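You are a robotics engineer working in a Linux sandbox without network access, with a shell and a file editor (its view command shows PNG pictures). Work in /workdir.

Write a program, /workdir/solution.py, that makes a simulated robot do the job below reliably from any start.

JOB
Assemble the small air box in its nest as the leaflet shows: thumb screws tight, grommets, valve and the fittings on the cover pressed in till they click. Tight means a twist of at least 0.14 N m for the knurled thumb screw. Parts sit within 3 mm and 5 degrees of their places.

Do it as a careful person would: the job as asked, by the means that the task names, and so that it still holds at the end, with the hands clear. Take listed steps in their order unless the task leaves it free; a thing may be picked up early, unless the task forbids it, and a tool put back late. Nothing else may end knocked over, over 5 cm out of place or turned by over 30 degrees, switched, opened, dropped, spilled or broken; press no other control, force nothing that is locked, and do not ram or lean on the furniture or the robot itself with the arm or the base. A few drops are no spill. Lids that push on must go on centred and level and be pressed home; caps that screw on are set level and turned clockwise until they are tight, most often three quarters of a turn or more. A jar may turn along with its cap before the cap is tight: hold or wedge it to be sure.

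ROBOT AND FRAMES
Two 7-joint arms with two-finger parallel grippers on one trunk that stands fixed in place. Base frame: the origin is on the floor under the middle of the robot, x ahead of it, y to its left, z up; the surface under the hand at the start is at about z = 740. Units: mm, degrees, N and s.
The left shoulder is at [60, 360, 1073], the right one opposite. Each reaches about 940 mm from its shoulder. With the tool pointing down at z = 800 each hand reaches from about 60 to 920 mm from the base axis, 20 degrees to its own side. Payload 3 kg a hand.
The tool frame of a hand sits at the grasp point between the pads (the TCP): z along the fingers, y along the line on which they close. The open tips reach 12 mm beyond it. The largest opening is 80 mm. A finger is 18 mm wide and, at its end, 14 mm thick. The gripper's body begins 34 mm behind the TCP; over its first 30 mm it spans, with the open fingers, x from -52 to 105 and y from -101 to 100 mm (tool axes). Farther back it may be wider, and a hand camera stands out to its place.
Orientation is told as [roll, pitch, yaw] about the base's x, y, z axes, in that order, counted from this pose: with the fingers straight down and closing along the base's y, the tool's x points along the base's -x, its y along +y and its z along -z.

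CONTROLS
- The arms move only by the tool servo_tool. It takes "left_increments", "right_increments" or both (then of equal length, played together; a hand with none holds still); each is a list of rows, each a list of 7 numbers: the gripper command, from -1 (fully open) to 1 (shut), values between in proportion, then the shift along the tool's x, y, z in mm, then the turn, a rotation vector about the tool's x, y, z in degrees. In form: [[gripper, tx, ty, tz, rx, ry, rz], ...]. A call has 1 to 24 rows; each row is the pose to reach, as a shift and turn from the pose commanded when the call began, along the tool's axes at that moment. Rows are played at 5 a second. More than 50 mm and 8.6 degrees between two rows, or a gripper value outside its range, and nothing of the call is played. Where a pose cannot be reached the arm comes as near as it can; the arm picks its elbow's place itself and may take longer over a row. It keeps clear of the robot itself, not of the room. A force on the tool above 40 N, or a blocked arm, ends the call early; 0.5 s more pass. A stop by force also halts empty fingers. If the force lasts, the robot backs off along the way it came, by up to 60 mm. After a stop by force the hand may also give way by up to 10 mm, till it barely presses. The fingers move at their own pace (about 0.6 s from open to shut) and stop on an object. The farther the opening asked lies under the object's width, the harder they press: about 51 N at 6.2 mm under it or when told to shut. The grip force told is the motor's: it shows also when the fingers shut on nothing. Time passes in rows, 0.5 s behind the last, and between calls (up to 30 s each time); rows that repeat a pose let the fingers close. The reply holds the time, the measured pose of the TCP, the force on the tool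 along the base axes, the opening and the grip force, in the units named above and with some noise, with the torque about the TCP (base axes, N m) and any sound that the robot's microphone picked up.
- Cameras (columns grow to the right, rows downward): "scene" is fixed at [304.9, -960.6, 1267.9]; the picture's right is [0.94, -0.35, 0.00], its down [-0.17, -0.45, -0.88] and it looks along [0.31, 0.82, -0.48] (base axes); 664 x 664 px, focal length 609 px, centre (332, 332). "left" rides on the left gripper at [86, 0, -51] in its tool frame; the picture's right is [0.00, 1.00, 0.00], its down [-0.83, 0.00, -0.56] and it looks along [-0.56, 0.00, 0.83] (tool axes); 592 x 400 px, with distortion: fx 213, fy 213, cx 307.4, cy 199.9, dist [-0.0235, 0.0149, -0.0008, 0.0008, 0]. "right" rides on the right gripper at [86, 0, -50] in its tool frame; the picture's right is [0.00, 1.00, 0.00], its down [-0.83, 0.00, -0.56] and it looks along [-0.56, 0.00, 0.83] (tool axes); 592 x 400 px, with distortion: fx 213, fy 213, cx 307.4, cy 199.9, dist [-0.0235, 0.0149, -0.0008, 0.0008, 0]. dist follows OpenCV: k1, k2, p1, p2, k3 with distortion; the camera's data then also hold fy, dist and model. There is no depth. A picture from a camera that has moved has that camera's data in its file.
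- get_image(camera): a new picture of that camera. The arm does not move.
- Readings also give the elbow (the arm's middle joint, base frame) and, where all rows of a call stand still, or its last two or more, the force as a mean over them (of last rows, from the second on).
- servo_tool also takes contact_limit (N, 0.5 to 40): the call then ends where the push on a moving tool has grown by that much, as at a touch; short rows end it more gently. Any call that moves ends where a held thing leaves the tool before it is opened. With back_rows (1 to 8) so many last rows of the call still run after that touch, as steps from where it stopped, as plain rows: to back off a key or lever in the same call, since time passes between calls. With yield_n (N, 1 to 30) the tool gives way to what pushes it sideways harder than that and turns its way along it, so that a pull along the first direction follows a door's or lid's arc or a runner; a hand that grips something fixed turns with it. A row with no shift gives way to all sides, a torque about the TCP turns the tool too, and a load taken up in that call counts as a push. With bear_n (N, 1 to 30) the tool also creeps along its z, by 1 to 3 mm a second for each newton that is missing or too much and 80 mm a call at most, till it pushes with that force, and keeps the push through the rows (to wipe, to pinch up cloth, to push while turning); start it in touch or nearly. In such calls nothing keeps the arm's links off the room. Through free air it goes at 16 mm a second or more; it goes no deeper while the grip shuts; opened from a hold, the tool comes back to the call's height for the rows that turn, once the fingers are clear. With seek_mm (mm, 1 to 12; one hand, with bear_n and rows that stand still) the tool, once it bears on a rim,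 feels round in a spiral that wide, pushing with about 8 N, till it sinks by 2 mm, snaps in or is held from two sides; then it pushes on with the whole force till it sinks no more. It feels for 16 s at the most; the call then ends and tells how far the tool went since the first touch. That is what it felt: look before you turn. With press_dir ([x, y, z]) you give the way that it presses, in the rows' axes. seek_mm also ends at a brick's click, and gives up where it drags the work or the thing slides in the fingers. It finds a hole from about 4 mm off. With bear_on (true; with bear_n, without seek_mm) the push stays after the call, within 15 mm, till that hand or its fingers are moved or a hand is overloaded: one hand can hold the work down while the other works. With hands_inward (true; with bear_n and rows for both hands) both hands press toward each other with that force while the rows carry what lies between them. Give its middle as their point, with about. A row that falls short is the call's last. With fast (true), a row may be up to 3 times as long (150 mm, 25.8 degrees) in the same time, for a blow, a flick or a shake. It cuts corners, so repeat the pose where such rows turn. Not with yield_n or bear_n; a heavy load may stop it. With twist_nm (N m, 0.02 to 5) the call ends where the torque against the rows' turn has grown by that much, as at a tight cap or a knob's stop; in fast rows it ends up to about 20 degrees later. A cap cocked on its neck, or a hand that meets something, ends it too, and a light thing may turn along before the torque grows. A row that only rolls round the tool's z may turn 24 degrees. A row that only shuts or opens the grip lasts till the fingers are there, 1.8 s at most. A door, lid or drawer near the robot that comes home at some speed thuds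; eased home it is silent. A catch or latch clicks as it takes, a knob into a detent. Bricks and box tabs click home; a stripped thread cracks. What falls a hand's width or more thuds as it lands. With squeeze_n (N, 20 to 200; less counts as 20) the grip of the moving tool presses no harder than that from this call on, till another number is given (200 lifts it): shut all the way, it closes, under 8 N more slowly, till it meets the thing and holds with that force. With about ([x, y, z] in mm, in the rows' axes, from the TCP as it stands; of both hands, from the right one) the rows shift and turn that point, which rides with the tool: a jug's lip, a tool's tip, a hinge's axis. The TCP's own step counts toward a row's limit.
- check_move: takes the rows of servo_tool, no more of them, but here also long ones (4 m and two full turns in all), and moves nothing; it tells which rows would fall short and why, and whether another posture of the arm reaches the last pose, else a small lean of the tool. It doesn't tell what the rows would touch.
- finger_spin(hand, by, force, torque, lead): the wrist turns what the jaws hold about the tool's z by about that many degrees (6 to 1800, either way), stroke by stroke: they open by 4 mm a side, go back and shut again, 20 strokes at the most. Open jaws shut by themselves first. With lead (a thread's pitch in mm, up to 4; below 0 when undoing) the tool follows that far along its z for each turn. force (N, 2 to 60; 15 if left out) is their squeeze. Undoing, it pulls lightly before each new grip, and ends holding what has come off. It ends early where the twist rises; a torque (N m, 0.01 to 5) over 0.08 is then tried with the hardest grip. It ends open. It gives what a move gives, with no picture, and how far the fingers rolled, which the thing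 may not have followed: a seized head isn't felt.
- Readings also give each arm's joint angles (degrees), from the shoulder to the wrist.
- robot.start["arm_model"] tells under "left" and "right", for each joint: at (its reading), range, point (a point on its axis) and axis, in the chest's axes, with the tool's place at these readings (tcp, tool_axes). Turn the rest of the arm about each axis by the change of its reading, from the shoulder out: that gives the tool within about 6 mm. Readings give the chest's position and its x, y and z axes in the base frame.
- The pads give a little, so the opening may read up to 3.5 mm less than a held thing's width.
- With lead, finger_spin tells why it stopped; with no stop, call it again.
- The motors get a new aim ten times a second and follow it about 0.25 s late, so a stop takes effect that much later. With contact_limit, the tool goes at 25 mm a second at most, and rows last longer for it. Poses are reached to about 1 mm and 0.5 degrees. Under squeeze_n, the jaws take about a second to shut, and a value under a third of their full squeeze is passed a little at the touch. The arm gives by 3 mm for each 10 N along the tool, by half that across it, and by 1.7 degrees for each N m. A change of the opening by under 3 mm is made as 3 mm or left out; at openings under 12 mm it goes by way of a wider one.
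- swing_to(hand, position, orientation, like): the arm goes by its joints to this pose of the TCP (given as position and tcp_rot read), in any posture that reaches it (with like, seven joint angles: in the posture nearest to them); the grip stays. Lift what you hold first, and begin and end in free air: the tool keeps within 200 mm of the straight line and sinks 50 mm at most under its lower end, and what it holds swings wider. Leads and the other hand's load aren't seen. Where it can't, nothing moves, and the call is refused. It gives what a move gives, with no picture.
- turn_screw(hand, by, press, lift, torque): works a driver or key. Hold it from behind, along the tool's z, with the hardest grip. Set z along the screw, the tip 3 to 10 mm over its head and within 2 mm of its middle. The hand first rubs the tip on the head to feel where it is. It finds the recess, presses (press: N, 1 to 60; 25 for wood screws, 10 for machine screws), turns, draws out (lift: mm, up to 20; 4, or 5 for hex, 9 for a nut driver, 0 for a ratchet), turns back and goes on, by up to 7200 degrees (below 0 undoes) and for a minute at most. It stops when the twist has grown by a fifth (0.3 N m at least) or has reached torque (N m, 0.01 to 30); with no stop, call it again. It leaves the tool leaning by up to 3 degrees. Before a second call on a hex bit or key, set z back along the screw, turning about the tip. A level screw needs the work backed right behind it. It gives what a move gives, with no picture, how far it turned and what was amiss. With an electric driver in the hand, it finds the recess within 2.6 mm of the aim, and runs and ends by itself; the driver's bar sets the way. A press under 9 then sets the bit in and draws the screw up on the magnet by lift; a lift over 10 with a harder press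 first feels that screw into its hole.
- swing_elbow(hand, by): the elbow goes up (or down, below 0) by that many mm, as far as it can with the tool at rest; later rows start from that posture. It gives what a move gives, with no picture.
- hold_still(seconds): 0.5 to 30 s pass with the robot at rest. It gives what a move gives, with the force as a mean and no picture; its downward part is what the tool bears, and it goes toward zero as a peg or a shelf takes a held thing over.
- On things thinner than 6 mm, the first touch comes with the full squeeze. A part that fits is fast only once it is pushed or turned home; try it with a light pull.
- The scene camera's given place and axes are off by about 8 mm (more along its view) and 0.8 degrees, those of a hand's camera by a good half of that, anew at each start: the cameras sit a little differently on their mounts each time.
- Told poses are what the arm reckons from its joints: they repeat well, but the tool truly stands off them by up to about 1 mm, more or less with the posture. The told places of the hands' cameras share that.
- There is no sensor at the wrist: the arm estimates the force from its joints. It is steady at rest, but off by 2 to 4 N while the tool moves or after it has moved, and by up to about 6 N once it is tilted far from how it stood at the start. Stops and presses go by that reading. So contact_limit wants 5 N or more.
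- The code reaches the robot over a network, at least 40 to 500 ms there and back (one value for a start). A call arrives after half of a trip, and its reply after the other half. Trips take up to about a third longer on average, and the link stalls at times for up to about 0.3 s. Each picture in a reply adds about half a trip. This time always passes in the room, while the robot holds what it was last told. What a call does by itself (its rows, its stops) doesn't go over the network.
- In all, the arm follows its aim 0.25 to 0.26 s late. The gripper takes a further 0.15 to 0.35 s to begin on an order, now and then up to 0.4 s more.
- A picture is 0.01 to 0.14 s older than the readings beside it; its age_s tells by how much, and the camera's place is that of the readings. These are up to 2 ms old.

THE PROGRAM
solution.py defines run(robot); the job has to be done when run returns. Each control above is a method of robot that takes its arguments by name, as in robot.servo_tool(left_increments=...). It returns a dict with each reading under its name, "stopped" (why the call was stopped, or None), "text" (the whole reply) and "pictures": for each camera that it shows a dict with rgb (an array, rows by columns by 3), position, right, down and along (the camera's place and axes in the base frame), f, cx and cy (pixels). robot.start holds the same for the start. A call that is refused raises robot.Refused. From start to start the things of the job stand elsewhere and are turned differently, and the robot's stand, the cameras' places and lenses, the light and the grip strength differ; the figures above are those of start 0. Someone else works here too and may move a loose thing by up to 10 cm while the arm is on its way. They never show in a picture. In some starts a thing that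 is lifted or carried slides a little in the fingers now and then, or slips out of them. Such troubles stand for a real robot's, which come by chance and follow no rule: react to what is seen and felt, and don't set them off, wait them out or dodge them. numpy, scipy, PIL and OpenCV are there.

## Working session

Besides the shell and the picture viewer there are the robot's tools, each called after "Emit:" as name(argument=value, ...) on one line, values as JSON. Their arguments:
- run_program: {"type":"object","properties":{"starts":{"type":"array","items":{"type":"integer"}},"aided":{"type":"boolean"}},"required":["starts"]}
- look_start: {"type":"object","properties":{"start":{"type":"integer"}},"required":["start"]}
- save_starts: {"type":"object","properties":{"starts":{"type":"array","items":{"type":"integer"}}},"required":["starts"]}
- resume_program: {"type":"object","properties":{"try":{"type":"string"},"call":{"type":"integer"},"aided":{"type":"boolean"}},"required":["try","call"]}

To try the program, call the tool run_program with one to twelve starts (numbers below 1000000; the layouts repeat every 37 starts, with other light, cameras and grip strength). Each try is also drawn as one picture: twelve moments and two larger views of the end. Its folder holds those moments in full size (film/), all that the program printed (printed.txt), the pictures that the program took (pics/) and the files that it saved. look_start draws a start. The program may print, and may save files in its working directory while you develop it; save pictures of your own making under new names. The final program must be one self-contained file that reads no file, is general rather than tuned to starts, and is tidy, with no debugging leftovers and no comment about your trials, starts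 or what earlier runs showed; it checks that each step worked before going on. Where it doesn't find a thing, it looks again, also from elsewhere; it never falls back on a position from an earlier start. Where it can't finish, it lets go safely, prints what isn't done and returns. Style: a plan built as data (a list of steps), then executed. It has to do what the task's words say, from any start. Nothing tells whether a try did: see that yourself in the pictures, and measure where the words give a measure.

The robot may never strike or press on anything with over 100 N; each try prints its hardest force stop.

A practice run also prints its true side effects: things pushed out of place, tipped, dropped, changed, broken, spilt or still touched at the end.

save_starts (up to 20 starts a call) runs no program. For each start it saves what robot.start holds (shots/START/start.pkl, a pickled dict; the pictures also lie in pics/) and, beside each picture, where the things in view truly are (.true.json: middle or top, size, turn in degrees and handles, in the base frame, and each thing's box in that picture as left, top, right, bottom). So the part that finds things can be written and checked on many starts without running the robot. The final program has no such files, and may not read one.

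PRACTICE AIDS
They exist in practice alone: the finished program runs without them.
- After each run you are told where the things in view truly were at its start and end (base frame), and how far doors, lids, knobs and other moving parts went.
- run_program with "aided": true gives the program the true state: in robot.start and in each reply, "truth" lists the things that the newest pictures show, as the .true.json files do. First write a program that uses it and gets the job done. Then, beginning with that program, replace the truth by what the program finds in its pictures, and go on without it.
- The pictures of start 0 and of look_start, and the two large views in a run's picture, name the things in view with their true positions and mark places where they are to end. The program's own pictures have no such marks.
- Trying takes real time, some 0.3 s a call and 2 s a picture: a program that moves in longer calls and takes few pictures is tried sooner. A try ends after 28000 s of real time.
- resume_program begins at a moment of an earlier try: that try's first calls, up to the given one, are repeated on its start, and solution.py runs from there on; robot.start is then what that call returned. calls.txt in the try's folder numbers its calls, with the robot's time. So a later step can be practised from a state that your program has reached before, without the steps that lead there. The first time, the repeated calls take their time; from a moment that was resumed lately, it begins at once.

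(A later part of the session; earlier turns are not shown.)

```bash
cd /workdir; cat src/70_job.py | head -260
```

```text
# -------------------------------------------------------------------- the job

@dataclass(frozen=True, eq=False)
class Seat:
    """Where a part goes, in the frame of its base. Heights count from there."""
    kind: str
    base: str
    pose: np.ndarray
    entry: float            # the height at which the part meets the rim of its place
    let_go: float           # the height at which the jaws may open
    push: float = 0         # the force with which it is pushed home
    rest: float = 0         # for parts that click in: the height at which they lie before that
    steadied: bool = False  # whether the other hand holds the box meanwhile


def ring(radius, *angles):
    return [radius * turn(Z, a + b) @ X for a in angles for b in (0, 180)]


SCREW_HEAD = 21.3
FOOTHOLDS = {"housing": [(92 * s, y, 62) for s in SIGNS for y in (-18, 0, 18)],       # where the box may be held down
             "cover": [(x, y, 22.7) for x in range(-75, 76, 25) for y in range(-44, 45, 22)]}
# The offsets from its aim at which a part is tried in its place, in rounds with a new look before each.
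PECKS = ([0 * X] + ring(1.1, 0, 60, 120), [0 * X] + ring(1.9, 30, 90, 150), ring(0.7, 90) + ring(2.2, 0, 60, 120))


class Job(Bench):
    """Picks parts up and fits them."""

    def __init__(self, robot, wanted):
        super().__init__(robot, wanted)
        self.done, self.pressed, self.tries, self.random = set(), set(), Counter(), np.random.default_rng(0)
        self.sore, self.faults = [], Counter()      # tool poses that have failed, and how often each seat or thing has

    def seated(self, seat, above=0.0):
        return Thing(seat.kind, SHAPES[seat.kind], raised(self.the(seat.base).pose @ seat.pose, above))

    def target(self, seat, arms, choice=None):
        """The site of a seat. Where the box is to be held, the arm on the far side is wanted for that."""
        end = site(self.seated(seat, seat.let_go), arms, self.relief(), self.sore, choice, shy=seat.steadied)
        end.prices += [[5 * (seat.steadied and arm is not self.nearer_arm(end.thing.middle))] for arm in arms]
        end.seat = seat
        return end

    def table_sites(self, kind, arms, choice=None, as_it_is=None):
        """Sites on the bare table where a part can be set down."""
        (x, y), relief = self.the("housing").pose[:2, 3], self.relief()
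        wide, count = (600, 4) if HANDLING[kind].large else (450, 2)
        return [site(thing, arms, relief, self.sore, choice, HANDLING[kind].rights, price)
                for spot in free_spots(kind, self.arms, relief, (x - 240, x + 100, y - wide, y + wide), count)
                for thing, price in resting(kind, spot, as_it_is)]

    def stops(self, kind):
        """Pairs of sites for setting a part down and taking it up again: on the table, or in a free hole of the trays."""
        relief = self.relief()
        stops = [(down, site(down.thing, self.arms, relief, self.sore)) for down in self.table_sites(kind, self.arms)]
        for hole, yaw in itertools.product(HANDLING[kind].holes, range(0, 360, 30)):
            seat = Seat(kind, "trays", flat(*hole, yaw), 8, 2)
            thing = self.seated(seat)
            if relief.at(thing.middle, 26) < thing.pose[2, 3] + seat.entry + 2:
                stop = site(thing, self.arms, relief, self.sore)
                stop.seat = seat
                stops.append((stop, stop))
        return stops

    def way(self, thing, seat, toll=2.0):
        """The moves that take a part to its seat. Without a seat, or from a tight spot, the one that takes it into the open."""
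        start, lying = [site(thing, self.arms, self.relief(), self.sore)], thing.pose[:3, :3]
        ends = [self.target(seat, self.arms)] if seat else self.table_sites(thing.kind, self.arms)
        way = cheapest_way(start, ends)
        if seat and not (way and way[0].price < 3 + toll):
            way = cheapest_way(start, ends, self.stops(thing.kind), toll)
        if tilt(thing.pose) > 150 and thing.kind in ("bush", "screw"):      # it stands on its head, and is let go so that it topples
            lying = turn(X, 118)
            way = way or cheapest_way(start, self.table_sites(thing.kind, self.arms, None, lying))
        effort = way[0].effort if way else np.inf
        if effort > 5.5 and not HANDLING[thing.kind].large:
            tight = pinch(thing, self.arms, self.relief(thing), self.sore, self.random)
            if tight.prices.min() + 2.5 < effort:
                return cheapest_way([tight], self.table_sites(thing.kind, self.arms, tight.grasps, lying)) or way
        return way

    def choose(self, seat):
        """The part that is easiest to take to a seat, and an arm for it."""
        def price(move):
            thing = move.start.thing
            return min(move.price, move.start.prices.min() + 6, 99) - 3 * thing.score + 5 * self.caged(thing)

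        relief, end = self.relief(), self.target(seat, self.arms)
        move = min((Move(site(thing, self.arms, relief, self.sore), end) for thing in self.loose(seat.kind)), key=price)
        return move.start.thing, self.arms[move.arm] if move.price < np.inf else self.nearer_arm(move.start.thing.middle)

    def find(self, seat):
        """The part for a seat, seen from close by. One in doubt is taken only if the whole bench shows no better."""
        for _ in range(2):
            for _ in itertools.chain([None], self.search(seat.kind)):
                while self.loose(seat.kind):
                    thing, arm = self.choose(seat)
                    if self.examine(arm, thing) and not self.uncage(thing):
                        return thing
            self.refuted.clear()
            self.obscure.add(seat.kind)
        raise DeadEnd(f"no {seat.kind} is to be seen")

    def grip(self, arm, kind, width):
        """Closes the jaws on a part, on a hard one by stages so as not to jolt it. False if it isn't about that wide."""
        handling = HANDLING[kind]
        for opening in () if handling.squash else (width + 3.2, width - 0.2):
            if 12 < opening < arm.asked - 3:
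                arm.jaws(opening, squeeze_n=handling.squeeze)
        for _ in range(1 + bool(handling.squash)):
            arm.jaws(handling.squash * width, squeeze_n=handling.squeeze)
        return arm.grip_force > 3.5 and arm.opening < width + 2.5 and (handling.squash or arm.opening > width - 4.5)

    def take(self, move):
        """Grips a part and lifts it."""
        arm, thing = self.arms[move.arm], move.start.thing
        self.travel(arm, raised(move.take, 35), move.opening)
        seen = fit(thing, [arm.look()], self.beside(thing), (5, 3, 2, 1.5), SLIDING, thing)
        self.sore.append(move.take)
        if seen.score < 0.15:
            self.faults[thing] += 1
            if self.faults[thing] > 1:
                self.refute(thing)
            raise Setback(f"the {thing.kind} is not where it was")
        tool = shifted(move.take, 0.75 * (seen.middle - thing.middle))
        arm.settle(raised(tool, 28))
        if arm.feel(tool) > 2:
            raise Setback(f"the hand met something on its way to the {thing.kind}")
        as_planned = self.grip(arm, thing.kind, move.width)
        if not (as_planned or move.start.pinched and arm.opening > 3 and arm.grip_force > 3.5):
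            arm.jaws(move.opening)
            raise Setback(f"the jaws did not close on the {thing.kind} as planned")
        self.things.remove(thing)
        arm.held = thing.at(shifted(inverse(move.grasp), (tool - arm.pose)[2, 3] * arm.pose[2, :3]))
        arm.width, arm.gripped = move.width if as_planned else arm.opening + 1, arm.opening
        self.heard -= CLICKS
        arm.move(raised(arm.pose, 35), speed=70)
        self.check_load(arm, arm.look())
        self.sore.pop()
        return arm

    def check_load(self, arm, view):
        """Measures how the held part lies between the jaws."""
        held = arm.held
        slides = [held.pose] + [shifted(held.pose, d * way) for d in (-3, 3, 7) for way in (Z, -arm.pose[2, :3])] \
            + [twisted(held.pose, turn(Y, a), 7 * Z) for a in (-14, 14)]
        squashes = [1] + [(arm.opening + 1) / arm.width] * bool(8 < arm.opening < arm.width - 2.5)
        fits = [fit(held.at(T), [view.from_tool(squash)], (), (4, 3, 2, 1.5), IN_JAWS, held.at(T))
                for T in slides for squash in squashes]
        best = max(fits, key=lambda t: t.score * (1.2 if t in fits[:len(squashes)] else 1))
        if not arm.holding or arm.gripped < 3 and best.score < 0.2:
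            raise Lost(f"the {held.kind} is not in the hand")
        arm.held = best if best.score > 0.2 else held

    @staticmethod
    def grasp(arm):
        """The choice of grasps of a loaded hand: the one it has, and dearer ones close to it for borderline cases."""
        near = [np.eye(4)] + [twisted(frame(-1.2 * Z), turn(Y, lean), 8 * Z) for lean in (0, -4, 4)]
        return inverse(arm.held.pose) @ near, np.full(4, arm.width), np.array([0, 12, 13, 13])

    def release(self, arm, opening):
        thing, arm.held = arm.held.at(arm.pose @ arm.held.pose), None
        self.things.append(thing)
        arm.jaws(opening)
        arm.move(raised(arm.pose, 25), speed=70)
        return thing

    def set_down(self, arm, end=None):
        """Sets the held part on the table: at a planned site if that will do, else at the easiest."""
        kind, choice = arm.held.kind, self.grasp(arm)
        sites = [site(end.thing, [arm], self.relief(), self.sore, choice, HANDLING[kind].rights)] if end else []
        if not sites or sites[0].prices.min() > 8:
            sites += self.table_sites(kind, [arm], choice, (arm.pose @ arm.held.pose)[:3, :3])
        best = min((Move(s, s) for s in sites), key=lambda move: move.price, default=None)
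        if not best or best.price == np.inf:
            raise Setback(f"there is no place for the {kind}")
        self.sore.append(best.give)
        self.travel(arm, raised(best.give, 14))
        arm.feel(raised(best.give, -2))
        self.sore.pop()
        return self.release(arm, best.opening)

    def foothold(self, arm, base, poses):
        """A pose in which the other hand's fingertips bear on the box, clear of this hand in all of its poses."""
        helper, relief = self.other(arm), self.relief()
        own = KDTree(np.vstack([place(pose, HULL) for pose in poses]))
        tools = fingertips(place(base.pose, FOOTHOLDS[base.kind]), (-28, -14, 14, 28))
        apart = (place(poses[0], -230 * Z) - tools[:, :3, 3] + 230 * tools[:, :3, 2])[:, 1] * arm.chain.side
        tools = tools[apart > 150]      # the wrists keep to their own sides
        prices = stance_prices(tools, helper.chain.solve(tools)[1] - 10, self.sore) + relief.crowding(tools, BODY, BODY_GRADES) \
            + relief.crowding(raised(tools, 4), finger_points(0), FINGER_GRADES) \
            + np.sum((place(inverse(base.pose), tools[:, :3, 3])[:, :2] / (70, 35)) ** 2, 1)
        for k in np.flatnonzero(prices < np.inf):
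            points = place(tools[k], np.vstack([BODY, finger_points(0)[::20]]))
            room = own.query([points, points + 30 * Z, points + 60 * Z], distance_upper_bound=50)[0].min()
            prices[k] += (50 - min(room, 50)) / 10 if room > 16 else np.inf
        return tools[np.argmin(prices)] if prices.min(initial=np.inf) < np.inf else None

    def steady(self, arm, base, poses):
        """The other hand holds the box down in its nest, if there is room for it, till either hand travels on."""
        helper, tool = self.other(arm), self.foothold(arm, base, poses)
        if tool is not None:
            way_out = [raised(tool, 60), shifted(tool, (0, helper.chain.side * 120, 60))]
            self.sore.append(tool)
            self.go(helper, way_out[1], 0)
            self.helper = helper, way_out
            helper.follow(between(way_out[1], way_out[0], 30) + between(way_out[0], raised(tool, 8), 20))
            if abs(helper.feel(raised(tool, -5)) - 5) < 3.5:
                inward = (self.the("housing").pose[:3, 3] - tool[:3, 3]) * (0.002, 0.003, 0)     # so that the box can't tip
                helper.bear(25, 6, inward - Z, bear_on=True)
                self.sore.pop()

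    def insert(self, arm, seat, base=None):
        """Puts the held part into its place and lets it go. The base is looked at from there, unless it is given."""
        known, hover, hidden = self.the(seat.base), seat.entry + 14, bool(base)
        target = self.target(seat, [arm], self.grasp(arm))
        move = Move(target, target)
        if move.price == np.inf:
            raise Setback(f"the {seat.kind} can't be fitted with this grasp")
        base, home = base or known, inverse(known.pose) @ raised(move.give, -seat.let_go) @ inverse(move.grasp)
        shallow = seat.rest > seat.entry - 4        # its height doesn't tell whether it is in: that has to be felt for

        def tool(above, aside=0 * X):
            return shifted(base.pose @ home @ inverse(arm.held.pose), above * Z + turn(Z, heading(move.give)) @ aside)

        def high():
            return arm.pose[2, 3] - tool(0)[2, 3]

        def goes_in(aside):
            arm.settle(tool(high(), aside))
            arm.feel(tool(seat.let_go - 1.5, aside), 6 if seat.kind in LARGE else 11)
            if shallow and high() > seat.let_go + 1.5:
                arm.bear(20, 3, seek_mm=3)
            if high() < seat.let_go + 2 or shallow and "sank" in arm.trouble and high() < seat.entry + 1:
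                return True
            arm.move(raised(arm.pose, max(seat.entry + 3 - high(), 3)))
            return False

        self.travel(arm, tool(hover))
        if seat.steadied:
            self.steady(arm, known, [tool(above) for above in np.linspace(0, hover + 20, 4)])
        for pecks in PECKS:
            for _ in range(3):
                view = arm.look()
                self.check_load(arm, view)
                base = base if hidden else self.sighted(known, [view])
                miss = gap(arm.pose, tool(hover))
                arm.settle(tool(hover))
                if miss[0] < 1.5 and miss[1] < 2:
                    break
            arm.feel(tool(seat.entry + 3))
            if any(map(goes_in, [0 * X] if shallow else pecks)) and not (seat.kind == "screw" and self.has_slid(arm)):
                return self.release(arm, move.opening)
            arm.move(raised(arm.pose, hover - high()), speed=70)
        self.sore.append(tool(seat.let_go))
        raise Setback(f"the {seat.kind} does not go in")

    def has_slid(self, arm):
```

```bash
cd /workdir; cat src/70_job.py | tail -n +261; cat src/80_run.py
```

```text
        """Whether the held part has given way between the jaws."""
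        before = arm.held
        self.check_load(arm, arm.look())
        moved = gap(before.pose, arm.held.pose)[0] > 3.5 or angle(before.pose[:3, 2], arm.held.pose[:3, 2]) > 8
        return moved and arm.held.score > 0.35

    def locate(self, thing, seat):
        """Looks how a part lies on its base. False if it is off its seat."""
        arm = next((arm for arm in self.arms if not arm.parked), self.nearer_arm(thing.middle))
        views = self.look_round(arm, thing.skin[::len(thing.skin) // 30], (140, 180, 230), 3, self.relief(thing))
        base, seen = self.the(seat.base), fit(thing, views, self.beside(thing))
        if seen.score < 0.2:
            raise Setback(f"the {thing.kind} is not in its place")
        thing.pose = base.pose @ inverse(self.sighted(base, views).pose) @ seen.pose
        if not self.lies_in(thing, seat):
            return False
        thing.pose = flat(*thing.pose[:2, 3], self.seated(seat).pose[2, 3], heading(thing.pose))
        return True

    def locate_base(self, seat):
        self.locate(*next((thing, its) for its, thing in self.fitted.items() if its.kind == seat.base))

    def lies_in(self, thing, seat):
        """Whether a part lies in a seat, if not yet pressed home."""
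        symmetry, offset = HANDLING[seat.kind].symmetry, inverse(self.seated(seat).pose) @ thing.pose
        offset[2, 3] -= np.clip(offset[2, 3], 0, seat.rest)
        distance, turned = min((gap(flat(0, 0, 0, k * 360 / symmetry), offset) for k in range(symmetry)), key=lambda g: g[1])
        return distance < 2 and (tilt(offset) < 8 if symmetry > 2 else turned < (1.5 if thing.shape.radius > 50 else 4))

    def set_aside(self, thing):
        if self.examine(self.nearer_arm(thing.middle), thing):
            self.carry(thing, None)

    def riders(self, thing):
        """The small loose parts that lie within a thing's outline."""
        outline = cv2.convexHull(thing.skin[:, :2].astype("f4"))
        return [t for t in self.loose() if t.kind in SMALL and max(cv2.pointPolygonTest(outline, tuple(p[:2]), True) for p in t.skin[::5]) > 1]

    def caged(self, thing):
        """Whether a part lies low in a cell of the grid, where the fingers can hardly get at it."""
        return tilt(thing.pose) > 15 and thing.skin[:, 2].min() < TABLE + 4 and any(thing in self.riders(t) for t in self.loose("grid"))

    def uncage(self, thing):
        """Frees a caged part by lifting the grid away. False if it isn't caged, or if that can't be done."""
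        if not self.caged(thing) or self.faults["grid"] > 2 or not self.way(self.the("grid"), None):
            return False
        self.faults["grid"] += 1
        grid = self.the("grid")
        for rider in self.riders(grid):
            if not self.caged(rider):
                self.set_aside(rider)
        self.set_aside(grid)
        return True

    def clear_off(self, thing):
        for rider in self.riders(thing):
            self.set_aside(rider)

    def make_room(self, thing):
        """Sets aside the nearest loose thing that may be in the way of the hand."""
        def distance(other):
            return np.linalg.norm(other.skin - thing.middle, axis=1).min()

        for other in sorted((t for t in self.loose() if t is not thing and distance(t) < 110), key=distance):
            if self.way(other, None):
                return self.set_aside(other)

    def carry(self, thing, seat):
        """Takes a part to its seat, by way of the table if one grasp won't do, and gives it as it lies then."""
        for toll in range(2, 14, 2):
            way = self.way(thing, seat, toll)
            if not way:
                if seat:
                    self.make_room(thing)
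                raise Setback(f"there was no way to grip the {thing.kind}")
            arm, end = self.arms[way[0].arm], way[0].end
            if seat and end.seat is seat:
                base = None
                if seat.kind in LARGE:      # it will hide its base, so that is looked at first
                    self.travel(arm, raised(way[0].give, 60), 80)
                    base = self.sighted(self.the(seat.base), [arm.look()])
                return self.insert(self.take(way[0]), seat, base)
            thing = self.insert(self.take(way[0]), end.seat) if end.seat else self.set_down(self.take(way[0]), end)
            if not self.examine(self.arms[way[len(way) > 1].arm], thing) and seat:
                raise Setback(f"the {thing.kind} is not where it was set down")
            if not seat:
                return thing
        raise Setback(f"the {thing.kind} does not come to lie as needed")

    def fit_part(self, seat):
        """Finds a part and puts it in its place. One that lies there already is left, unless that has been tried."""
        thing = next((t for t in self.loose(seat.kind) if self.faults[seat] < 2 and self.lies_in(t, seat)), None)
        if not thing:
            self.clear_off(self.seated(seat))
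            thing = self.find(seat)
            if thing.kind in LARGE:
                self.clear_off(thing)
            thing = self.carry(thing, seat)
        if not seat.push and seat.kind != "screw" and not self.locate(thing, seat):     # the others are checked by touch
            raise Setback(f"the {seat.kind} does not lie true")
        self.fitted[seat] = thing

    def unfit(self, arm, seat, why):
        """Takes note that a part is not in its place after all, and that the one under it has to be checked."""
        self.faults[seat] += 1
        self.pressed.discard(seat)
        self.done -= {step for step in self.done if step.seat is seat
                      or step.action is Job.press and np.allclose(step.seat.pose[:2, 3], seat.pose[:2, 3])}
        self.examine(arm, self.fitted.pop(seat))
        return Setback(why)

    def inspect(self, seat):
        """Looks whether a part is still in its seat."""
        thing, relief = self.fitted[seat], self.relief(self.fitted[seat])
        arm, top = self.nearer_arm(thing.middle), thing.skin[thing.skin[:, 2] > thing.skin[:, 2].max() - 7]
        views = self.look_round(arm, top[::len(top) // 30], (125, 155, 195), 2, relief)
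        seen = judged(fit(thing, views, self.beside(thing), (4, 3, 2, 1.5), LEVEL), views, self.beside(thing), relief)
        if seen.score < 0.12 or gap(seen.pose, thing.pose)[0] > 4:
            raise self.unfit(arm, seat, f"the {seat.kind} has left its place")

    def stance(self, tools, opening, thing):
        """The best arm and the best of some tool poses for working on a thing; no pose if there is no room."""
        relief, prices = self.relief(thing), []
        for arm in self.arms:
            postures, room = arm.chain.solve(np.concatenate([tools, [arm.pose]]))
            prices.append(abs(postures[:-1] - postures[-1]).max(1) / 300 + 3 * (arm is not self.nearer_arm(thing.middle))
                          + np.where(room[:-1] > 0, 5 * (1 - room[:-1] / 40).clip(0) ** 2, np.inf))
        prices += relief.crowding(tools, BODY, BODY_GRADES) + relief.crowding(tools, finger_points(opening), FINGER_GRADES) \
            + angle(tools[:, :3, 2], -Z) / 4
        arm, k = np.unravel_index(np.argmin(prices), prices.shape)
        return self.arms[arm], tools[k] if prices[arm, k] < np.inf else None

    def press(self, seat):
        """Pushes a part home with the shut fingertips, harder and harder till it has clicked."""
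        thing, home = self.fitted[seat], self.seated(seat)
        top = place(home.pose, (0, 0, thing.shape.skin[:, 2].max()))
        arm, tool = self.stance(fingertips(top, (0, -12, 12, -24, 24)), 0, thing)
        if tool is None or self.relief(thing).at(top) > top[2]:     # it was pressed before, and has since been built over
            return
        self.travel(arm, raised(tool, seat.entry + 5), 0)
        high = arm.feel(raised(tool, -4)) - 4
        if -3 < high < seat.rest + 3:
            arm.bear(seat.push, 8)
            for pace in (1, 2.5, 4.5) if seat.rest else ():
                if not (self.heard & CLICKS or seat.rest > 3 and seat in self.pressed) or arm.pose[2, 3] - tool[2, 3] > 3:
                    arm.bear(15)
                    arm.play([raised(arm.pose, -depth) for depth in np.arange(pace, 16, pace)])
                    arm.bear(8)
            high = arm.pose[2, 3] - tool[2, 3]
        arm.move(raised(tool, 25), speed=70)
        leeway = 3.5 if seat.rest and self.heard & CLICKS else 2.4
        self.heard -= CLICKS
        if abs(high) > leeway:
            raise self.unfit(arm, seat, f"the {seat.kind} does not sit as deep as it should")
        thing.pose = home.pose
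        self.pressed.add(seat)

    def grip_screw(self, screw):
        """Closes the jaws on the head of a screw. Gives the arm, and whether they have it."""
        heads = fingertips(place(screw.pose, (0, 0, 43.5 - TIP)), [0])
        arm, head = self.stance(heads, 32, screw)
        if head is None:
            raise Setback("there is no room for the hand at a screw")
        self.travel(arm, raised(head, 25), 32)
        self.steady(arm, self.the("cover"), np.concatenate([raised(heads, -6), raised(heads, 25)]))
        head = shifted(head, (self.sighted(screw, [arm.look()]).middle - screw.middle) * (1, 1, 0))
        arm.settle(raised(head, 18))
        if arm.feel(head) < 3:
            arm.settle(head)
            if self.grip(arm, "screw", SCREW_HEAD):
                return arm, True
        arm.jaws(32)
        return arm, False

    def start_screw(self, seat):
        """Spins a screw half way in, so that the cover can still give to the others."""
        screw = self.fitted[seat]
        screw.pose = self.seated(seat, -0.5).pose
        arm, gripped = self.grip_screw(screw)
        if not gripped:
            raise self.unfit(arm, seat, "a screw does not stand in its hole")
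        roll = arm.joints[6]
        arm.spin(900)
        arm.jaws(32)
        arm.roll_to(roll)
        screw.pose = raised(screw.pose, -2)

    def tighten(self, seat):
        """Spins a screw down onto the cover, and gives it a last turn with the hardest grip."""
        screw = self.fitted[seat]
        arm, gripped = self.grip_screw(screw)
        roll = arm.joints[6]
        if not (gripped and any(arm.spin(1800) for _ in range(4))):
            arm.jaws(32)
            arm.roll_to(roll)
            raise Setback("a screw does not draw down")
        screw.pose[2, 3] = self.seated(seat, -5.5).pose[2, 3]
        for _ in range(6):
            arm.jaws(32)
            arm.roll_to(roll)
            self.grip(arm, "screw", SCREW_HEAD)
            arm.jaws(0, squeeze_n=200)
            arm.play([arm.pose @ flat(0, 0, 0, a) for a in range(3, 46, 3)], twist_nm=0.3)
            if "torque" in arm.trouble:
                arm.play([arm.pose @ flat(0, 0, 0, a) for a in range(3, 19, 3)])
                return arm.jaws(32)
        arm.jaws(32)
        raise Setback("a screw does not get tight")

    def hands_clear(self):
        for arm in self.arms:
            self.park(arm)

    def lay_down(self, arm):
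        """Gets rid of a load: on a free spot if it can, else where the hand is."""
        for _ in range(3):
            try:
                arm.play(between(arm.pose, raised(arm.pose, 20), 14))
                self.check_load(arm, arm.look())
                return self.set_down(arm)
            except Setback as setback:
                if isinstance(setback, Lost) or not arm.held:
                    return
        arm.feel(raised(arm.pose, TABLE - arm.pose[2, 3]))
        self.release(arm, arm.opening + 12)

    def recover(self):
        """After a setback: hands up, and what they hold back on the table. What they have lost is looked for at once."""
        for arm in self.arms:
            load = arm.held
            if load:
                self.lay_down(arm)
            if arm.pose[2, 3] < TABLE + 160:
                arm.play(between(arm.pose, raised(arm.pose, 30), 14))
            if arm.held:
                self.last_seen[load.kind], arm.held = place(arm.pose, load.middle), None
                self.refuted.clear()
                next(self.search(load.kind))

    def review(self):
        """Looks over the whole bench again."""
        self.take_stock(self.look_over(self.whole, 225, 40, self.arms), self.whole)

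# ------------------------------------------------------------------- the plan

@dataclass(frozen=True, eq=False)
class Step:
    action: object
    seat: Seat = None

    def __str__(self):
        return self.action.__name__.replace("_", " ") + (f" ({self.seat.kind})" if self.seat else "")


def steps(seats, *actions):
    return [Step(action, seat) for seat in seats for action in actions]


GROMMETS = [Seat("grommet", "housing", flat(*ear, 17), entry=7.8, let_go=3, push=30, rest=1.5) for ear in EARS]
BUSHES = [Seat("bush", "housing", flat(*ear, 18.5), entry=16.9, let_go=7, push=30) for ear in EARS]
BAFFLE = Seat("baffle", "housing", flat(-18, 0, 11), entry=22.3, let_go=1)
VALVE = Seat("valve", "housing", flat(*VALVE_BOSS, 12), entry=7.3, let_go=1, push=30, rest=5.1, steadied=True)
GRID = Seat("grid", "housing", flat(0, 0, 33.7), entry=28.3, let_go=1)
FILTER = Seat("filter", "housing", flat(0, 0, 44), entry=18, let_go=1)
COVER = Seat("cover", "housing", flat(0, 0, 63.1), entry=4.5, let_go=0.5)
SCREWS = [Seat("screw", "cover", flat(*LUGS[k], -0.6), entry=10.6, let_go=5.5, steadied=True) for k in (0, 3, 1, 2)]
FITTINGS = [Seat("bung", "cover", flat(*BUNG_BOSS, 24), entry=7.5, let_go=2, push=30, rest=5.6, steadied=True),
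            Seat("elbow", "cover", flat(*ELBOW_BOSS, 24, 180), entry=7.5, let_go=2, push=30, rest=5.6, steadied=True),
            Seat("sensor", "cover", flat(*SENSOR_BOSS, 25.1, -90), entry=6.6, let_go=2, push=30, rest=4.5, steadied=True),
            Seat("straightener", "cover", flat(*TUBE, 43.9), entry=13.7, let_go=2, push=8, steadied=True),
            Seat("cap", "cover", flat(*TUBE, 48.1), entry=9.5, let_go=2, push=30, rest=1.3, steadied=True)]

PLAN = [
    Step(Job.survey),
    *steps(GROMMETS + BUSHES, Job.fit_part, Job.press),
    *steps([BAFFLE], Job.fit_part),
    *steps(BUSHES, Job.inspect),
    *steps([VALVE], Job.fit_part, Job.press),
    *steps(BUSHES, Job.inspect),
    *steps([GRID, FILTER, COVER], Job.fit_part),
    *steps(SCREWS, Job.locate_base, Job.fit_part, Job.start_screw),
    *steps(SCREWS, Job.tighten),
    *steps(FITTINGS, Job.fit_part, Job.press),
    *steps(BUSHES, Job.inspect),
    Step(Job.hands_clear),
]
ATTEMPTS = 10


def attempt(job, step):
    """Carries out a step, or else recovers from the setback. After a pop, all that was pressed in is pressed again."""
    troubles = (Setback, job.arms[0].robot.Refused)
    try:
        step.action(job, *[step.seat] * bool(step.seat))
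        job.done.add(step)
    except troubles as setback:
        print(f"{step}: {setback}")
        job.tries[step] += ATTEMPTS if isinstance(setback, DeadEnd) else 1
        with contextlib.suppress(*troubles):
            job.recover()
            if job.tries[step] in (3, 6) and step.action is Job.fit_part:
                job.review()
    if "pop" in job.heard and job.faults["pop"] < ATTEMPTS:
        job.heard.clear()
        job.faults["pop"] += 1
        job.done -= {other for other in job.done if other.action is Job.press}


def run(robot):
    job = Job(robot, Counter(step.seat.kind for step in PLAN if step.action is Job.fit_part))
    while (to_do := [step for step in PLAN if step not in job.done]) and job.tries[to_do[0]] < ATTEMPTS:
        attempt(job, to_do[0])
    if to_do:
        attempt(job, PLAN[-1])
        print("Not done:", ", ".join(str(step) for step in PLAN if step not in job.done))
    else:
        print("The air box is assembled.")
```

```bash
cd /workdir; cat src/40_arm.py; cat exp/debug.py
```

```text
# ---------------------------------------------------------------------- arms

class Chain:
    """An arm with its elbow up. A posture is the forearm's bearing and dip and the three angles of the wrist."""

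    def __init__(self, start, side):
        model = start["arm_model"][side]
        points, axes, tcp = (np.array(model[key]) for key in ("point", "axis", "tcp"))
        self.shoulder = start["chest position"] + points[1] @ start["chest axes"]
        self.upper, self.fore = np.linalg.norm(points[3] - points[[1, 4]], axis=1)
        self.crank = np.degrees(np.arcsin(np.linalg.norm(np.cross(unit(points[4] - points[3]), axes[4]))))
        self.length, self.offset = abs((tcp - points[5]) @ axes[6]), np.linalg.norm(np.cross(tcp - points[5], axes[6]))
        self.side, self.sense = np.sign(self.shoulder[1]), np.sign(axes[6] @ model["tool_axes"][2])
        self.rolls = np.sort(self.sense * np.array(model["range"][6]))

    def solve(self, poses):
        """The postures for tool poses, and about how many degrees each is from a limit (below 0: out of reach)."""
        along = poses[:, :3, 2]
        hub = poses[:, :3, 3] - self.length * along - self.shoulder
        out = unit(hub * (1, 1, 0))
        for _ in range(10):
            wrist = hub - self.offset * out
            span, bearing = np.linalg.norm(wrist, axis=1), np.arctan2(wrist[:, 1], wrist[:, 0])
            corner = np.arccos(np.clip((span ** 2 + self.fore ** 2 - self.upper ** 2) / (2 * span * self.fore), -1, 1))
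            dip = corner - np.arcsin(wrist[:, 2] / span) + np.radians(self.crank)
            forearm = np.c_[np.cos(dip) * np.cos(bearing), np.cos(dip) * np.sin(bearing), -np.sin(dip)]
            out = forearm + out * (self.offset * np.cos(dip) / np.hypot(wrist[:, 0], wrist[:, 1]))[:, None]
            out = unit(out - along * np.sum(out * along, 1, keepdims=True))
        bearing, dip, hinge = np.degrees(bearing), np.degrees(dip), np.cross(out, along)[:, None]
        before, after = (hinge @ turn(Z, bearing) @ turn(Y, 90 + dip))[:, 0], (hinge @ poses[:, :3, :3])[:, 0]
        twist, bend, roll = np.degrees([np.arctan2(-before[:, 0], before[:, 1]),
                                        np.arctan2(np.sum(forearm * out, 1), np.sum(forearm * along, 1)),
                                        np.arctan2(after[:, 0], after[:, 1])])
        roll = (roll - self.rolls.mean() + 180) % 360 + self.rolls.mean() - 180
        room = np.min([roll - self.rolls[0] - 3, self.rolls[1] - 3 - roll, 130 - abs(twist), bend - abs(twist) / 9, 160 - bend,
                       (self.upper + self.fore - 2 - span) / 2, (span - 220) / 2,
                       (self.side * poses[:, 1, 3] + 300) / 4, (self.side * (hub + self.shoulder)[:, 1] + 190) / 4,
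                       90 - 30 * np.linalg.norm(hub - self.offset * out - wrist, axis=1)], axis=0)
        return np.c_[bearing, dip, twist, bend, roll], room

    def sweep(self, A, B):
        """Poses from A (left out) to B along the straight way, with the wrist's joints turning evenly."""
        a, b = self.solve(np.array([A, B]))[0]
        for count in itertools.count(int(gap(A, B)[0] / 45) + 1):
            t = np.linspace(0, 1, count + 1)[:, None]
            bearing, dip, twist, bend, roll = (a + (b - a) * t).T
            R = turn(Z, bearing) @ turn(Y, 90 + dip) @ turn(Z, twist) @ turn(Y, bend) @ turn(Z, roll)
            if np.linalg.norm(rotvec(R[1:] @ np.swapaxes(R[:-1], 1, 2)), axis=1).max() < 8 and abs(b - a).max() < 10 * count:
                return list(frame(A[:3, 3] + (B[:3, 3] - A[:3, 3]) * t, R)[1:])


def between(A, B, mm=45.0, degrees=8.0):
    """Poses from A (left out) to B along the straight way."""
    distance, turned = gap(A, B)
    t = np.linspace(0, 1, int(np.ceil(max(distance / mm, turned / degrees, 1))) + 1)[1:, None]
    way = Rotation.from_rotvec(rotvec(A[:3, :3].T @ B[:3, :3]) * t, degrees=True).as_matrix()
    return list(frame(A[:3, 3] + (B[:3, 3] - A[:3, 3]) * t, A[:3, :3] @ way))


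class Setback(Exception):
    """Something did not go as planned."""


class Lost(Setback):
    """A part is no longer in the hand."""


class DeadEnd(Setback):
    """Trying again would not help."""


CLICKS = {"snap", "click"}


class Arm:
    """An arm and its hand. What the hand holds is a thing whose pose is in the tool frame."""

    def __init__(self, robot, side, heard):
        self.robot, self.side, self.heard = robot, side, heard
        self.chain, self.rig = Chain(robot.start, side), Rig()
        self.held, self.width, self.gripped = None, 0.0, 0.0     # also how wide it is there, and the opening that held it
        self.home = frame((360, self.chain.side * 470, 1010), DOWN)
        self.read(robot.start)
        self.asked, self.first_joints = self.opening, self.joints

    @property
    def pose(self):
        return shifted(self.told, self.rig.offset)

    @property
    def parked(self):
        return gap(self.pose, self.home)[0] < 20

    @property
    def holding(self):
        return self.grip_force > 2 and self.opening > self.gripped - 3

    def read(self, reply):
        rpy = Rotation.from_euler("xyz", reply[self.side + "_tcp_rot"], degrees=True)
        self.told = frame(reply[self.side + "_position"], rpy.as_matrix() @ DOWN)
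        self.opening, self.grip_force, self.torque, self.elbow, self.joints = (
            reply[self.side + key] for key in ("_gripper_width", "_finger_force", "_ft_torque", "_elbow", "_joint angles"))
        self.trouble = reply.get("stopped") or next((key for key in reply if "out of reach" in key), "")
        self.heard |= {word for word in CLICKS | {"pop"} if word in str(reply.get("heard"))}
        self.reply = reply

    def rows(self, poses):
        steps = inverse(self.pose) @ np.array(poses)
        rows = np.c_[np.full(len(steps), 1 - self.asked / 40), steps[:, :3, 3], rotvec(steps[:, :3, :3])]
        return {self.side + "_increments": rows.tolist()}

    def play(self, poses, opening=None, **options):
        """Runs through the poses. False if the arm was stopped or fell short."""
        self.asked = self.asked if opening is None else float(np.clip(opening, 0, 80))
        for first in range(0, len(poses), 24):
            self.read(self.robot.servo_tool(**self.rows(poses[first:first + 24]), **options))
            if self.trouble:
                return False
        return True

    def follow(self, poses, opening=None):
        """Runs through poses in free air and comes to rest at the last. It goes on if the load has only slid."""
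        for _ in range(3):
            if self.play(poses + poses[-1:], opening):
                return
            if not ("left the tool" in self.trouble and self.holding):
                break
            here = np.argmin([sum(gap(self.pose, pose)) for pose in poses])
            poses = between(self.pose, poses[here], 30) + poses[here + 1:]
        raise Setback(f"the {self.side} arm stopped: {self.trouble}")

    def move(self, pose, opening=None, speed=150.0):
        self.follow(between(self.pose, pose, speed / 5), opening)

    def settle(self, pose):
        """Goes to a pose close by and takes out what the move leaves over."""
        for _ in range(3):
            if gap(self.pose, pose)[0] > 0.3:
                self.move(pose)

    def feel(self, pose, speed=11.0):
        """Goes slowly to a pose below, or till the hand touches something. Tells by how much it stays too high."""
        self.play(between(self.pose, pose, speed / 5) + [pose], contact_limit=6)
        return self.pose[2, 3] - pose[2, 3]

    def bear(self, force, rows=6, way=-Z, **options):
        """Pushes with a force, straight down if no other way is given. The arm gives twice as much along the tool as across."""
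        self.play([self.pose] * rows, bear_n=force, press_dir=unit(way @ self.pose[:3, :3] * (1, 1, 2)).tolist(), **options)

    def spin(self, degrees):
        """Runs a screw in with the fingers. True if it has come to a stop."""
        self.read(self.robot.finger_spin(hand=self.side, by=degrees, force=15, torque=0.18, lead=0.8))
        self.asked = self.opening
        return "twist" in self.trouble

    def roll_to(self, reading):
        """Rolls the hand till its last joint is back at a reading."""
        rolls = np.linspace(0, self.chain.sense * (reading - self.joints[6]), int(abs(reading - self.joints[6]) / 16) + 2)
        self.follow([self.pose @ flat(0, 0, 0, roll) for roll in rolls[1:]])

    def raise_elbow(self):
        """The elbow strays sideways over many moves. This brings it back up, with the tool at rest."""
        aside = turn(Z, self.chain.solve(self.pose[None])[0][0, 0]) @ Y
        for _ in range(2):
            if abs((self.elbow - self.chain.shoulder) @ aside) > 45:
                self.read(self.robot.swing_elbow(hand=self.side, by=300))

    def unwind(self):
        """At home: takes the arm back to the kind of posture that it began with."""
        self.read(self.robot.swing_to(hand=self.side, position=self.home[:3, 3].tolist(), orientation=[0, 0, 0],
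                                      like=self.first_joints))

    def jaws(self, opening, **options):
        self.play([self.pose], opening, **options)

    def look(self):
        picture = self.robot.get_image(camera=self.side)["pictures"][self.side]
        return View(picture, self.rig, self.told, self.opening)

# ======================= development only =======================
import pickle,time,os,resource,sys
np.set_printoptions(precision=1,suppress=True,linewidth=200)
SEIS=os.path.exists('/workdir/SEIS')
LOG=open('log.txt','w'); ST=dict(call=0,job=None,views=[],step=-1)
def log(*a):
    j=ST['job']; t=max(x.reply['t'] for x in j.arms) if j else 0
    print(f'[{ST["call"]} {t:.0f}s]',*a,file=LOG,flush=True)
class Counting:
    def __init__(s,r): s.r=r; s.start=r.start; s.Refused=r.Refused
    def __getattr__(s,n):
        def f(**k):
            ST['call']+=1; r=getattr(s.r,n)(**k)
            if n.startswith('swing'): log('     ',n)
            if r.get('heard'): log('     heard',r['heard'])
            if r.get('stopped') and 'changed by as much' not in r['stopped']: log('     stopped:',r['stopped'][:200])
            for key in r:
                if 'out of reach' in key and n!='swing_elbow': log('     ',key,r[key],r.get(key.split()[0]+'_joint angles'))
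            for side in ('left','right'):
                q=r.get(side+'_joint angles')
                if q is not None and (abs(q[2])>90)!=ST.get(side,False): ST[side]=abs(q[2])>90; log('      posture',side,q)
            return r
        return f
def loc(p): return place(inverse(ST['job'].the('housing').pose),p)
def dT(T):
    R=T[:3,:3]; l=angle(R[:,2],-Z); return f"{'u' if R[2,0]>0 else 'd'}{l:.0f}"+(f"r{abs(angle(R[:,1],Z)-90):.0f}" if abs(R[2,1])>.1 else '')+f"y{heading(T@frame(R=DOWN)):.0f}"
def dt(t): return f'{t.kind}{t.middle} t{tilt(t.pose):.0f} s{t.score:.2f}'
def wrap(cls,name,before=None,after=None):
    f=getattr(cls,name)
    @functools.wraps(f)
    def g(*a,**k):
        c=before(*a,**k) if before else None
        r=f(*a,**k)
        if after: after(c,r,*a,**k)
        return r
    setattr(cls,name,g)
def _look(c,v,arm):
    j=ST['job']; v.call=ST['call']
    ST['views'].append(dict(call=ST['call'],side=arm.side,tool=arm.told,opening=arm.opening,mount=(arm.rig.mount,arm.rig.offset),who=sys._getframe(2).f_code.co_name,
        things=[(t.kind,t.pose.astype('f4')) for t in j.things],held=arm.held and (arm.held.kind,arm.held.pose)))
    with open('looks.pkl','ab') as f: pickle.dump(ST['views'].pop(),f)
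wrap(Arm,'look',after=_look)
wrap(Arm,'feel',after=lambda c,r,arm,T,*a:log(f'    feel {r:.1f} z{arm.pose[2,3]:.1f} xy{(arm.pose-T)[:2,3]}','touch' if arm.trouble else ''))
wrap(Arm,'bear',lambda arm,*a,**k:arm.pose,lambda c,r,arm,*a,**k:log(f'    bear{a[:2]}{k or ""} d{(arm.pose-c)[:3,3]} z{arm.pose[2,3]:.1f} F{arm.force}'))
wrap(Arm,'read',after=lambda c,r,arm,rep:(setattr(arm,'force',np.array(rep[arm.side+'_force'])),'fingers rolled' in rep and log('    spin',rep['fingers rolled'],f'z{arm.pose[2,3]:.1f}','other',rep[('left' if arm.side=='right' else 'right')+'_force'])))
wrap(Bench,'take_stock',lambda j,*a:list(j.things),lambda c,r,j,v,*a:log(f'  stock({len(v)} views):',*[dt(t) for t in j.things if t not in c],'| missing',[k for k in j.wanted if j.missing(k)]))
wrap(Bench,'look_over',lambda j,box,*a:log('  look over',np.round(box)))
wrap(Bench,'measured',after=lambda c,r,j,t,v:log('  measured',dt(r),'local',loc(r.middle),'moved %.1f %.0f'%(np.linalg.norm(r.middle-t.middle),angle(r.pose[:3,2],t.pose[:3,2])),f'(was s{t.score:.2f})'))
wrap(Bench,'examine',after=lambda c,r,j,arm,t:r or log('  REFUTED',dt(t)))
wrap(Bench,'sighted',after=lambda c,r,j,t,v:(t.kind in('housing','cover','trays') or len(v)==1) and log(f'    sighted {t.kind} {(r.pose-t.pose)[:3,3]} {heading(r.pose)-heading(t.pose):.1f} s{r.score:.2f} n{len(v)}' if r is not t else f'    sighted {t.kind} FAILED'))
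wrap(Job,'way',after=lambda c,r,j,*a:log('  way',r and ' > '.join(f'{"LR"[m.arm]}{"*"*m.start.pinched} w{m.width:.0f}/{m.opening:.0f} {dT(m.take)}-{dT(m.give)} t{tilt(m.end.thing.pose):.0f}{"H"*bool(m.end.seat)} ({m.effort:.1f}/{m.price:.1f})' for m in r)))
wrap(Job,'check_load',lambda j,arm,v:arm.held,lambda c,r,j,arm,v:log(f'    load {arm.held.middle-c.middle} {rotvec(arm.held.pose[:3,:3]@c.pose[:3,:3].T)}',f's{arm.held.score:.2f}' if arm.held is not c else 'NOFIT',f'w{arm.opening} gf{arm.grip_force}'))
wrap(Job,'grip',after=lambda c,r,j,arm,k,w:log(f'    grip {bool(r)} w{arm.opening}/{w:.1f} gf{arm.grip_force}'))
wrap(Job,'insert',lambda j,arm,s,b=None:log('  insert'))
wrap(Job,'set_down',lambda j,*a:log('  set_down'))
wrap(Job,'release',after=lambda c,r,j,*a:log('  released at',loc(r.pose[:3,3]),'tilt %.1f'%tilt(r.pose)))
wrap(Job,'lies_in',after=lambda c,r,j,t,s:sys._getframe(2).f_code.co_name=='locate' and log('  seat',t.kind,(inverse(j.seated(s).pose)@t.pose)[:3,3],'tilt %.1f yaw %.2f'%(tilt(t.pose),(heading(inverse(j.seated(s).pose)@t.pose)+90)%180-90)))
wrap(Job,'has_slid',after=lambda c,r,j,a:r and log('  SLID'))
wrap(Job,'steady',lambda j,*a:log('  steady'),lambda c,r,j,*a:log('  steadied',j.helper and (j.helper[0].side,dT(j.helper[0].pose),loc(j.helper[0].pose[:3,3]))))
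wrap(Job,'uncage',lambda j,t:j.caged(t) and log('  CAGED'))
wrap(Job,'stance',after=lambda c,r,j,*a:log('  stance',r[0].side,r[1] is not None and dT(r[1])))
def _play(c,r,arm,poses,*a,**k):
    if sys._getframe(2).f_code.co_name=='tighten': log(f'    turn {heading(c)-heading(arm.pose):.0f} tz{-arm.torque[2]:.2f} gf{arm.grip_force}')
wrap(Arm,'play',lambda arm,*a,**k:arm.pose,_play)
wrap(Arm,'jaws',after=lambda c,r,arm,o,**k:sys._getframe(2).f_code.co_name=='tighten' and log(f'    jaws {o} tz{-arm.torque[2]:.2f}'))
def seis(tag):
    if not ST.get('aided'): return
    p=ST['job'].arms[0].robot.get_image(camera='scene'); t=p['truth']; t=t['things'] if isinstance(t,dict) else t
    ST['job'].heard|={w for w in CLICKS|{'pop'} if w in str(p.get('heard'))}
    H=ST['job'].the('housing').pose
    f=lambda n,g:' '.join(g(x,place(inverse(H),np.array(x['centre'],float))) for x in sorted(t,key=lambda x:x['centre']) if n in x['name'] and np.linalg.norm((np.array(x['centre'])-H[:3,3])[:2])<135)
    log('      truth',tag,'bu',f('bush',lambda x,p:f"z{x['centre'][2]:.0f}y{x['yaw']:.0f}"),'gr',f('grommet',lambda x,p:f"{x['centre'][2]:.0f}"),'sc',f('screw',lambda x,p:"%.0f,%.0f,%.0f"%tuple(x['centre'])+f"t{x.get('tilt')}"),'co',f('cover',lambda x,p:"%.0f,%.0f,%.0f"%tuple(x['centre'])),'ho',f('housing',lambda x,p:"%.0f,%.0f"%tuple(x['centre'][:2])))
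if SEIS:
    wrap(Job,'steady',after=lambda *a:seis('steady')); wrap(Job,'grip_screw',after=lambda *a:seis('grip')); wrap(Arm,'spin',after=lambda *a:seis('spin'))
    wrap(Job,'insert',after=lambda *a:seis('insert'))
_print=print
def print(*a,**k):
    if 'file' not in k: log('!!',*a)
    _print(*a,**k)
SEATS=list(dict.fromkeys(s.seat for s in PLAN if s.seat))
_judged=judged
def judged(*a):
    r=_judged(*a)
    if sys._getframe(1).f_code.co_name=='inspect': log('  inspected',dt(r),loc(r.pose[:3,3]))
    return r
def state(j):
    ix=j.things.index
    return dict(things=[(t.kind,t.pose,t.score) for t in j.things],seats=[(SEATS.index(s),ix(t),0) for s,t in j.fitted.items()],mounts=[(a.rig.mount,a.rig.offset) for a in j.arms],sore=j.sore,last=j.last_seen,call=ST['call'],start=ST['start'],done=[PLAN.index(s) for s in j.done],heard=[j.heard])
def restore(j,d):
    j.things=[Thing(k,SHAPES[k],T,s) for k,T,s in d['things']]; j.fitted={SEATS[s]:j.things[t] for s,t,a in d['seats']}; j.last_seen=d['last']; j.done={PLAN[m] for n in d['done'] for m in ([n] if n<14 or int(RESUME[0][:3])>42 else {14:[14,15,16,17],15:[18,19,20,21]}.get(n,[n+6]))}
    j.heard.update(*d['heard']); j.pressed={s.seat for s in j.done if s.action is Job.press}
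    for a,m in zip(j.arms,d['mounts']): a.rig.mount,a.rig.offset=m
def run(robot):
    d=RESUME and pickle.load(open(f'/workdir/runs/{RESUME[0]}/state{RESUME[1]}.pkl','rb'))
    if d: robot.start={**d['start'],**robot.start}; ST['call']=d['call']
    ST['start']={k:v for k,v in robot.start.items() if k not in('pictures','truth')}
    job=Job(Counting(robot),Counter(s.seat.kind for s in PLAN if s.action is Job.fit_part)); ST['job']=job; tries=job.tries
    if d: restore(job,d)
    ST['aided']='truth' in robot.start or SEIS
    while (to_do:=[s for s in PLAN if s not in job.done]) and tries[to_do[0]]<ATTEMPTS:
        step=to_do[0]; n=PLAN.index(step)
        if n>=STOP or os.path.exists('stop') or os.path.exists('../stop'): break
        if n and not os.path.exists(f'state{n}.pkl'): job.arms[0].play([job.arms[0].pose]); pickle.dump(state(job),open(f'state{n}.pkl','wb'))
        log(f'STEP {n} {step.action.__name__} {step.seat.kind if step.seat else ""} try {tries[step]+1} cpu {time.process_time():.0f}'); attempt(job,step)
        if n>1 and step.action not in (Job.inspect,Job.locate_base): seis('')
        if n==0: log('leaflet',[(loc(t.pose[:3,3]),round(t.score,2)) for t in job.things if t.kind=='leaflet'],'mounts',*[(a.rig.mount[:3,3],rotvec(a.rig.mount[:3,:3]),a.rig.offset) for a in job.arms])
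    if to_do: attempt(job,PLAN[-1])
    print(f'FAILED at {n}' if to_do else 'DONE',f't={job.arms[1].reply["t"]:.0f} cpu={time.process_time():.0f} mem={resource.getrusage(0).ru_maxrss/1e3:.0f}')
```

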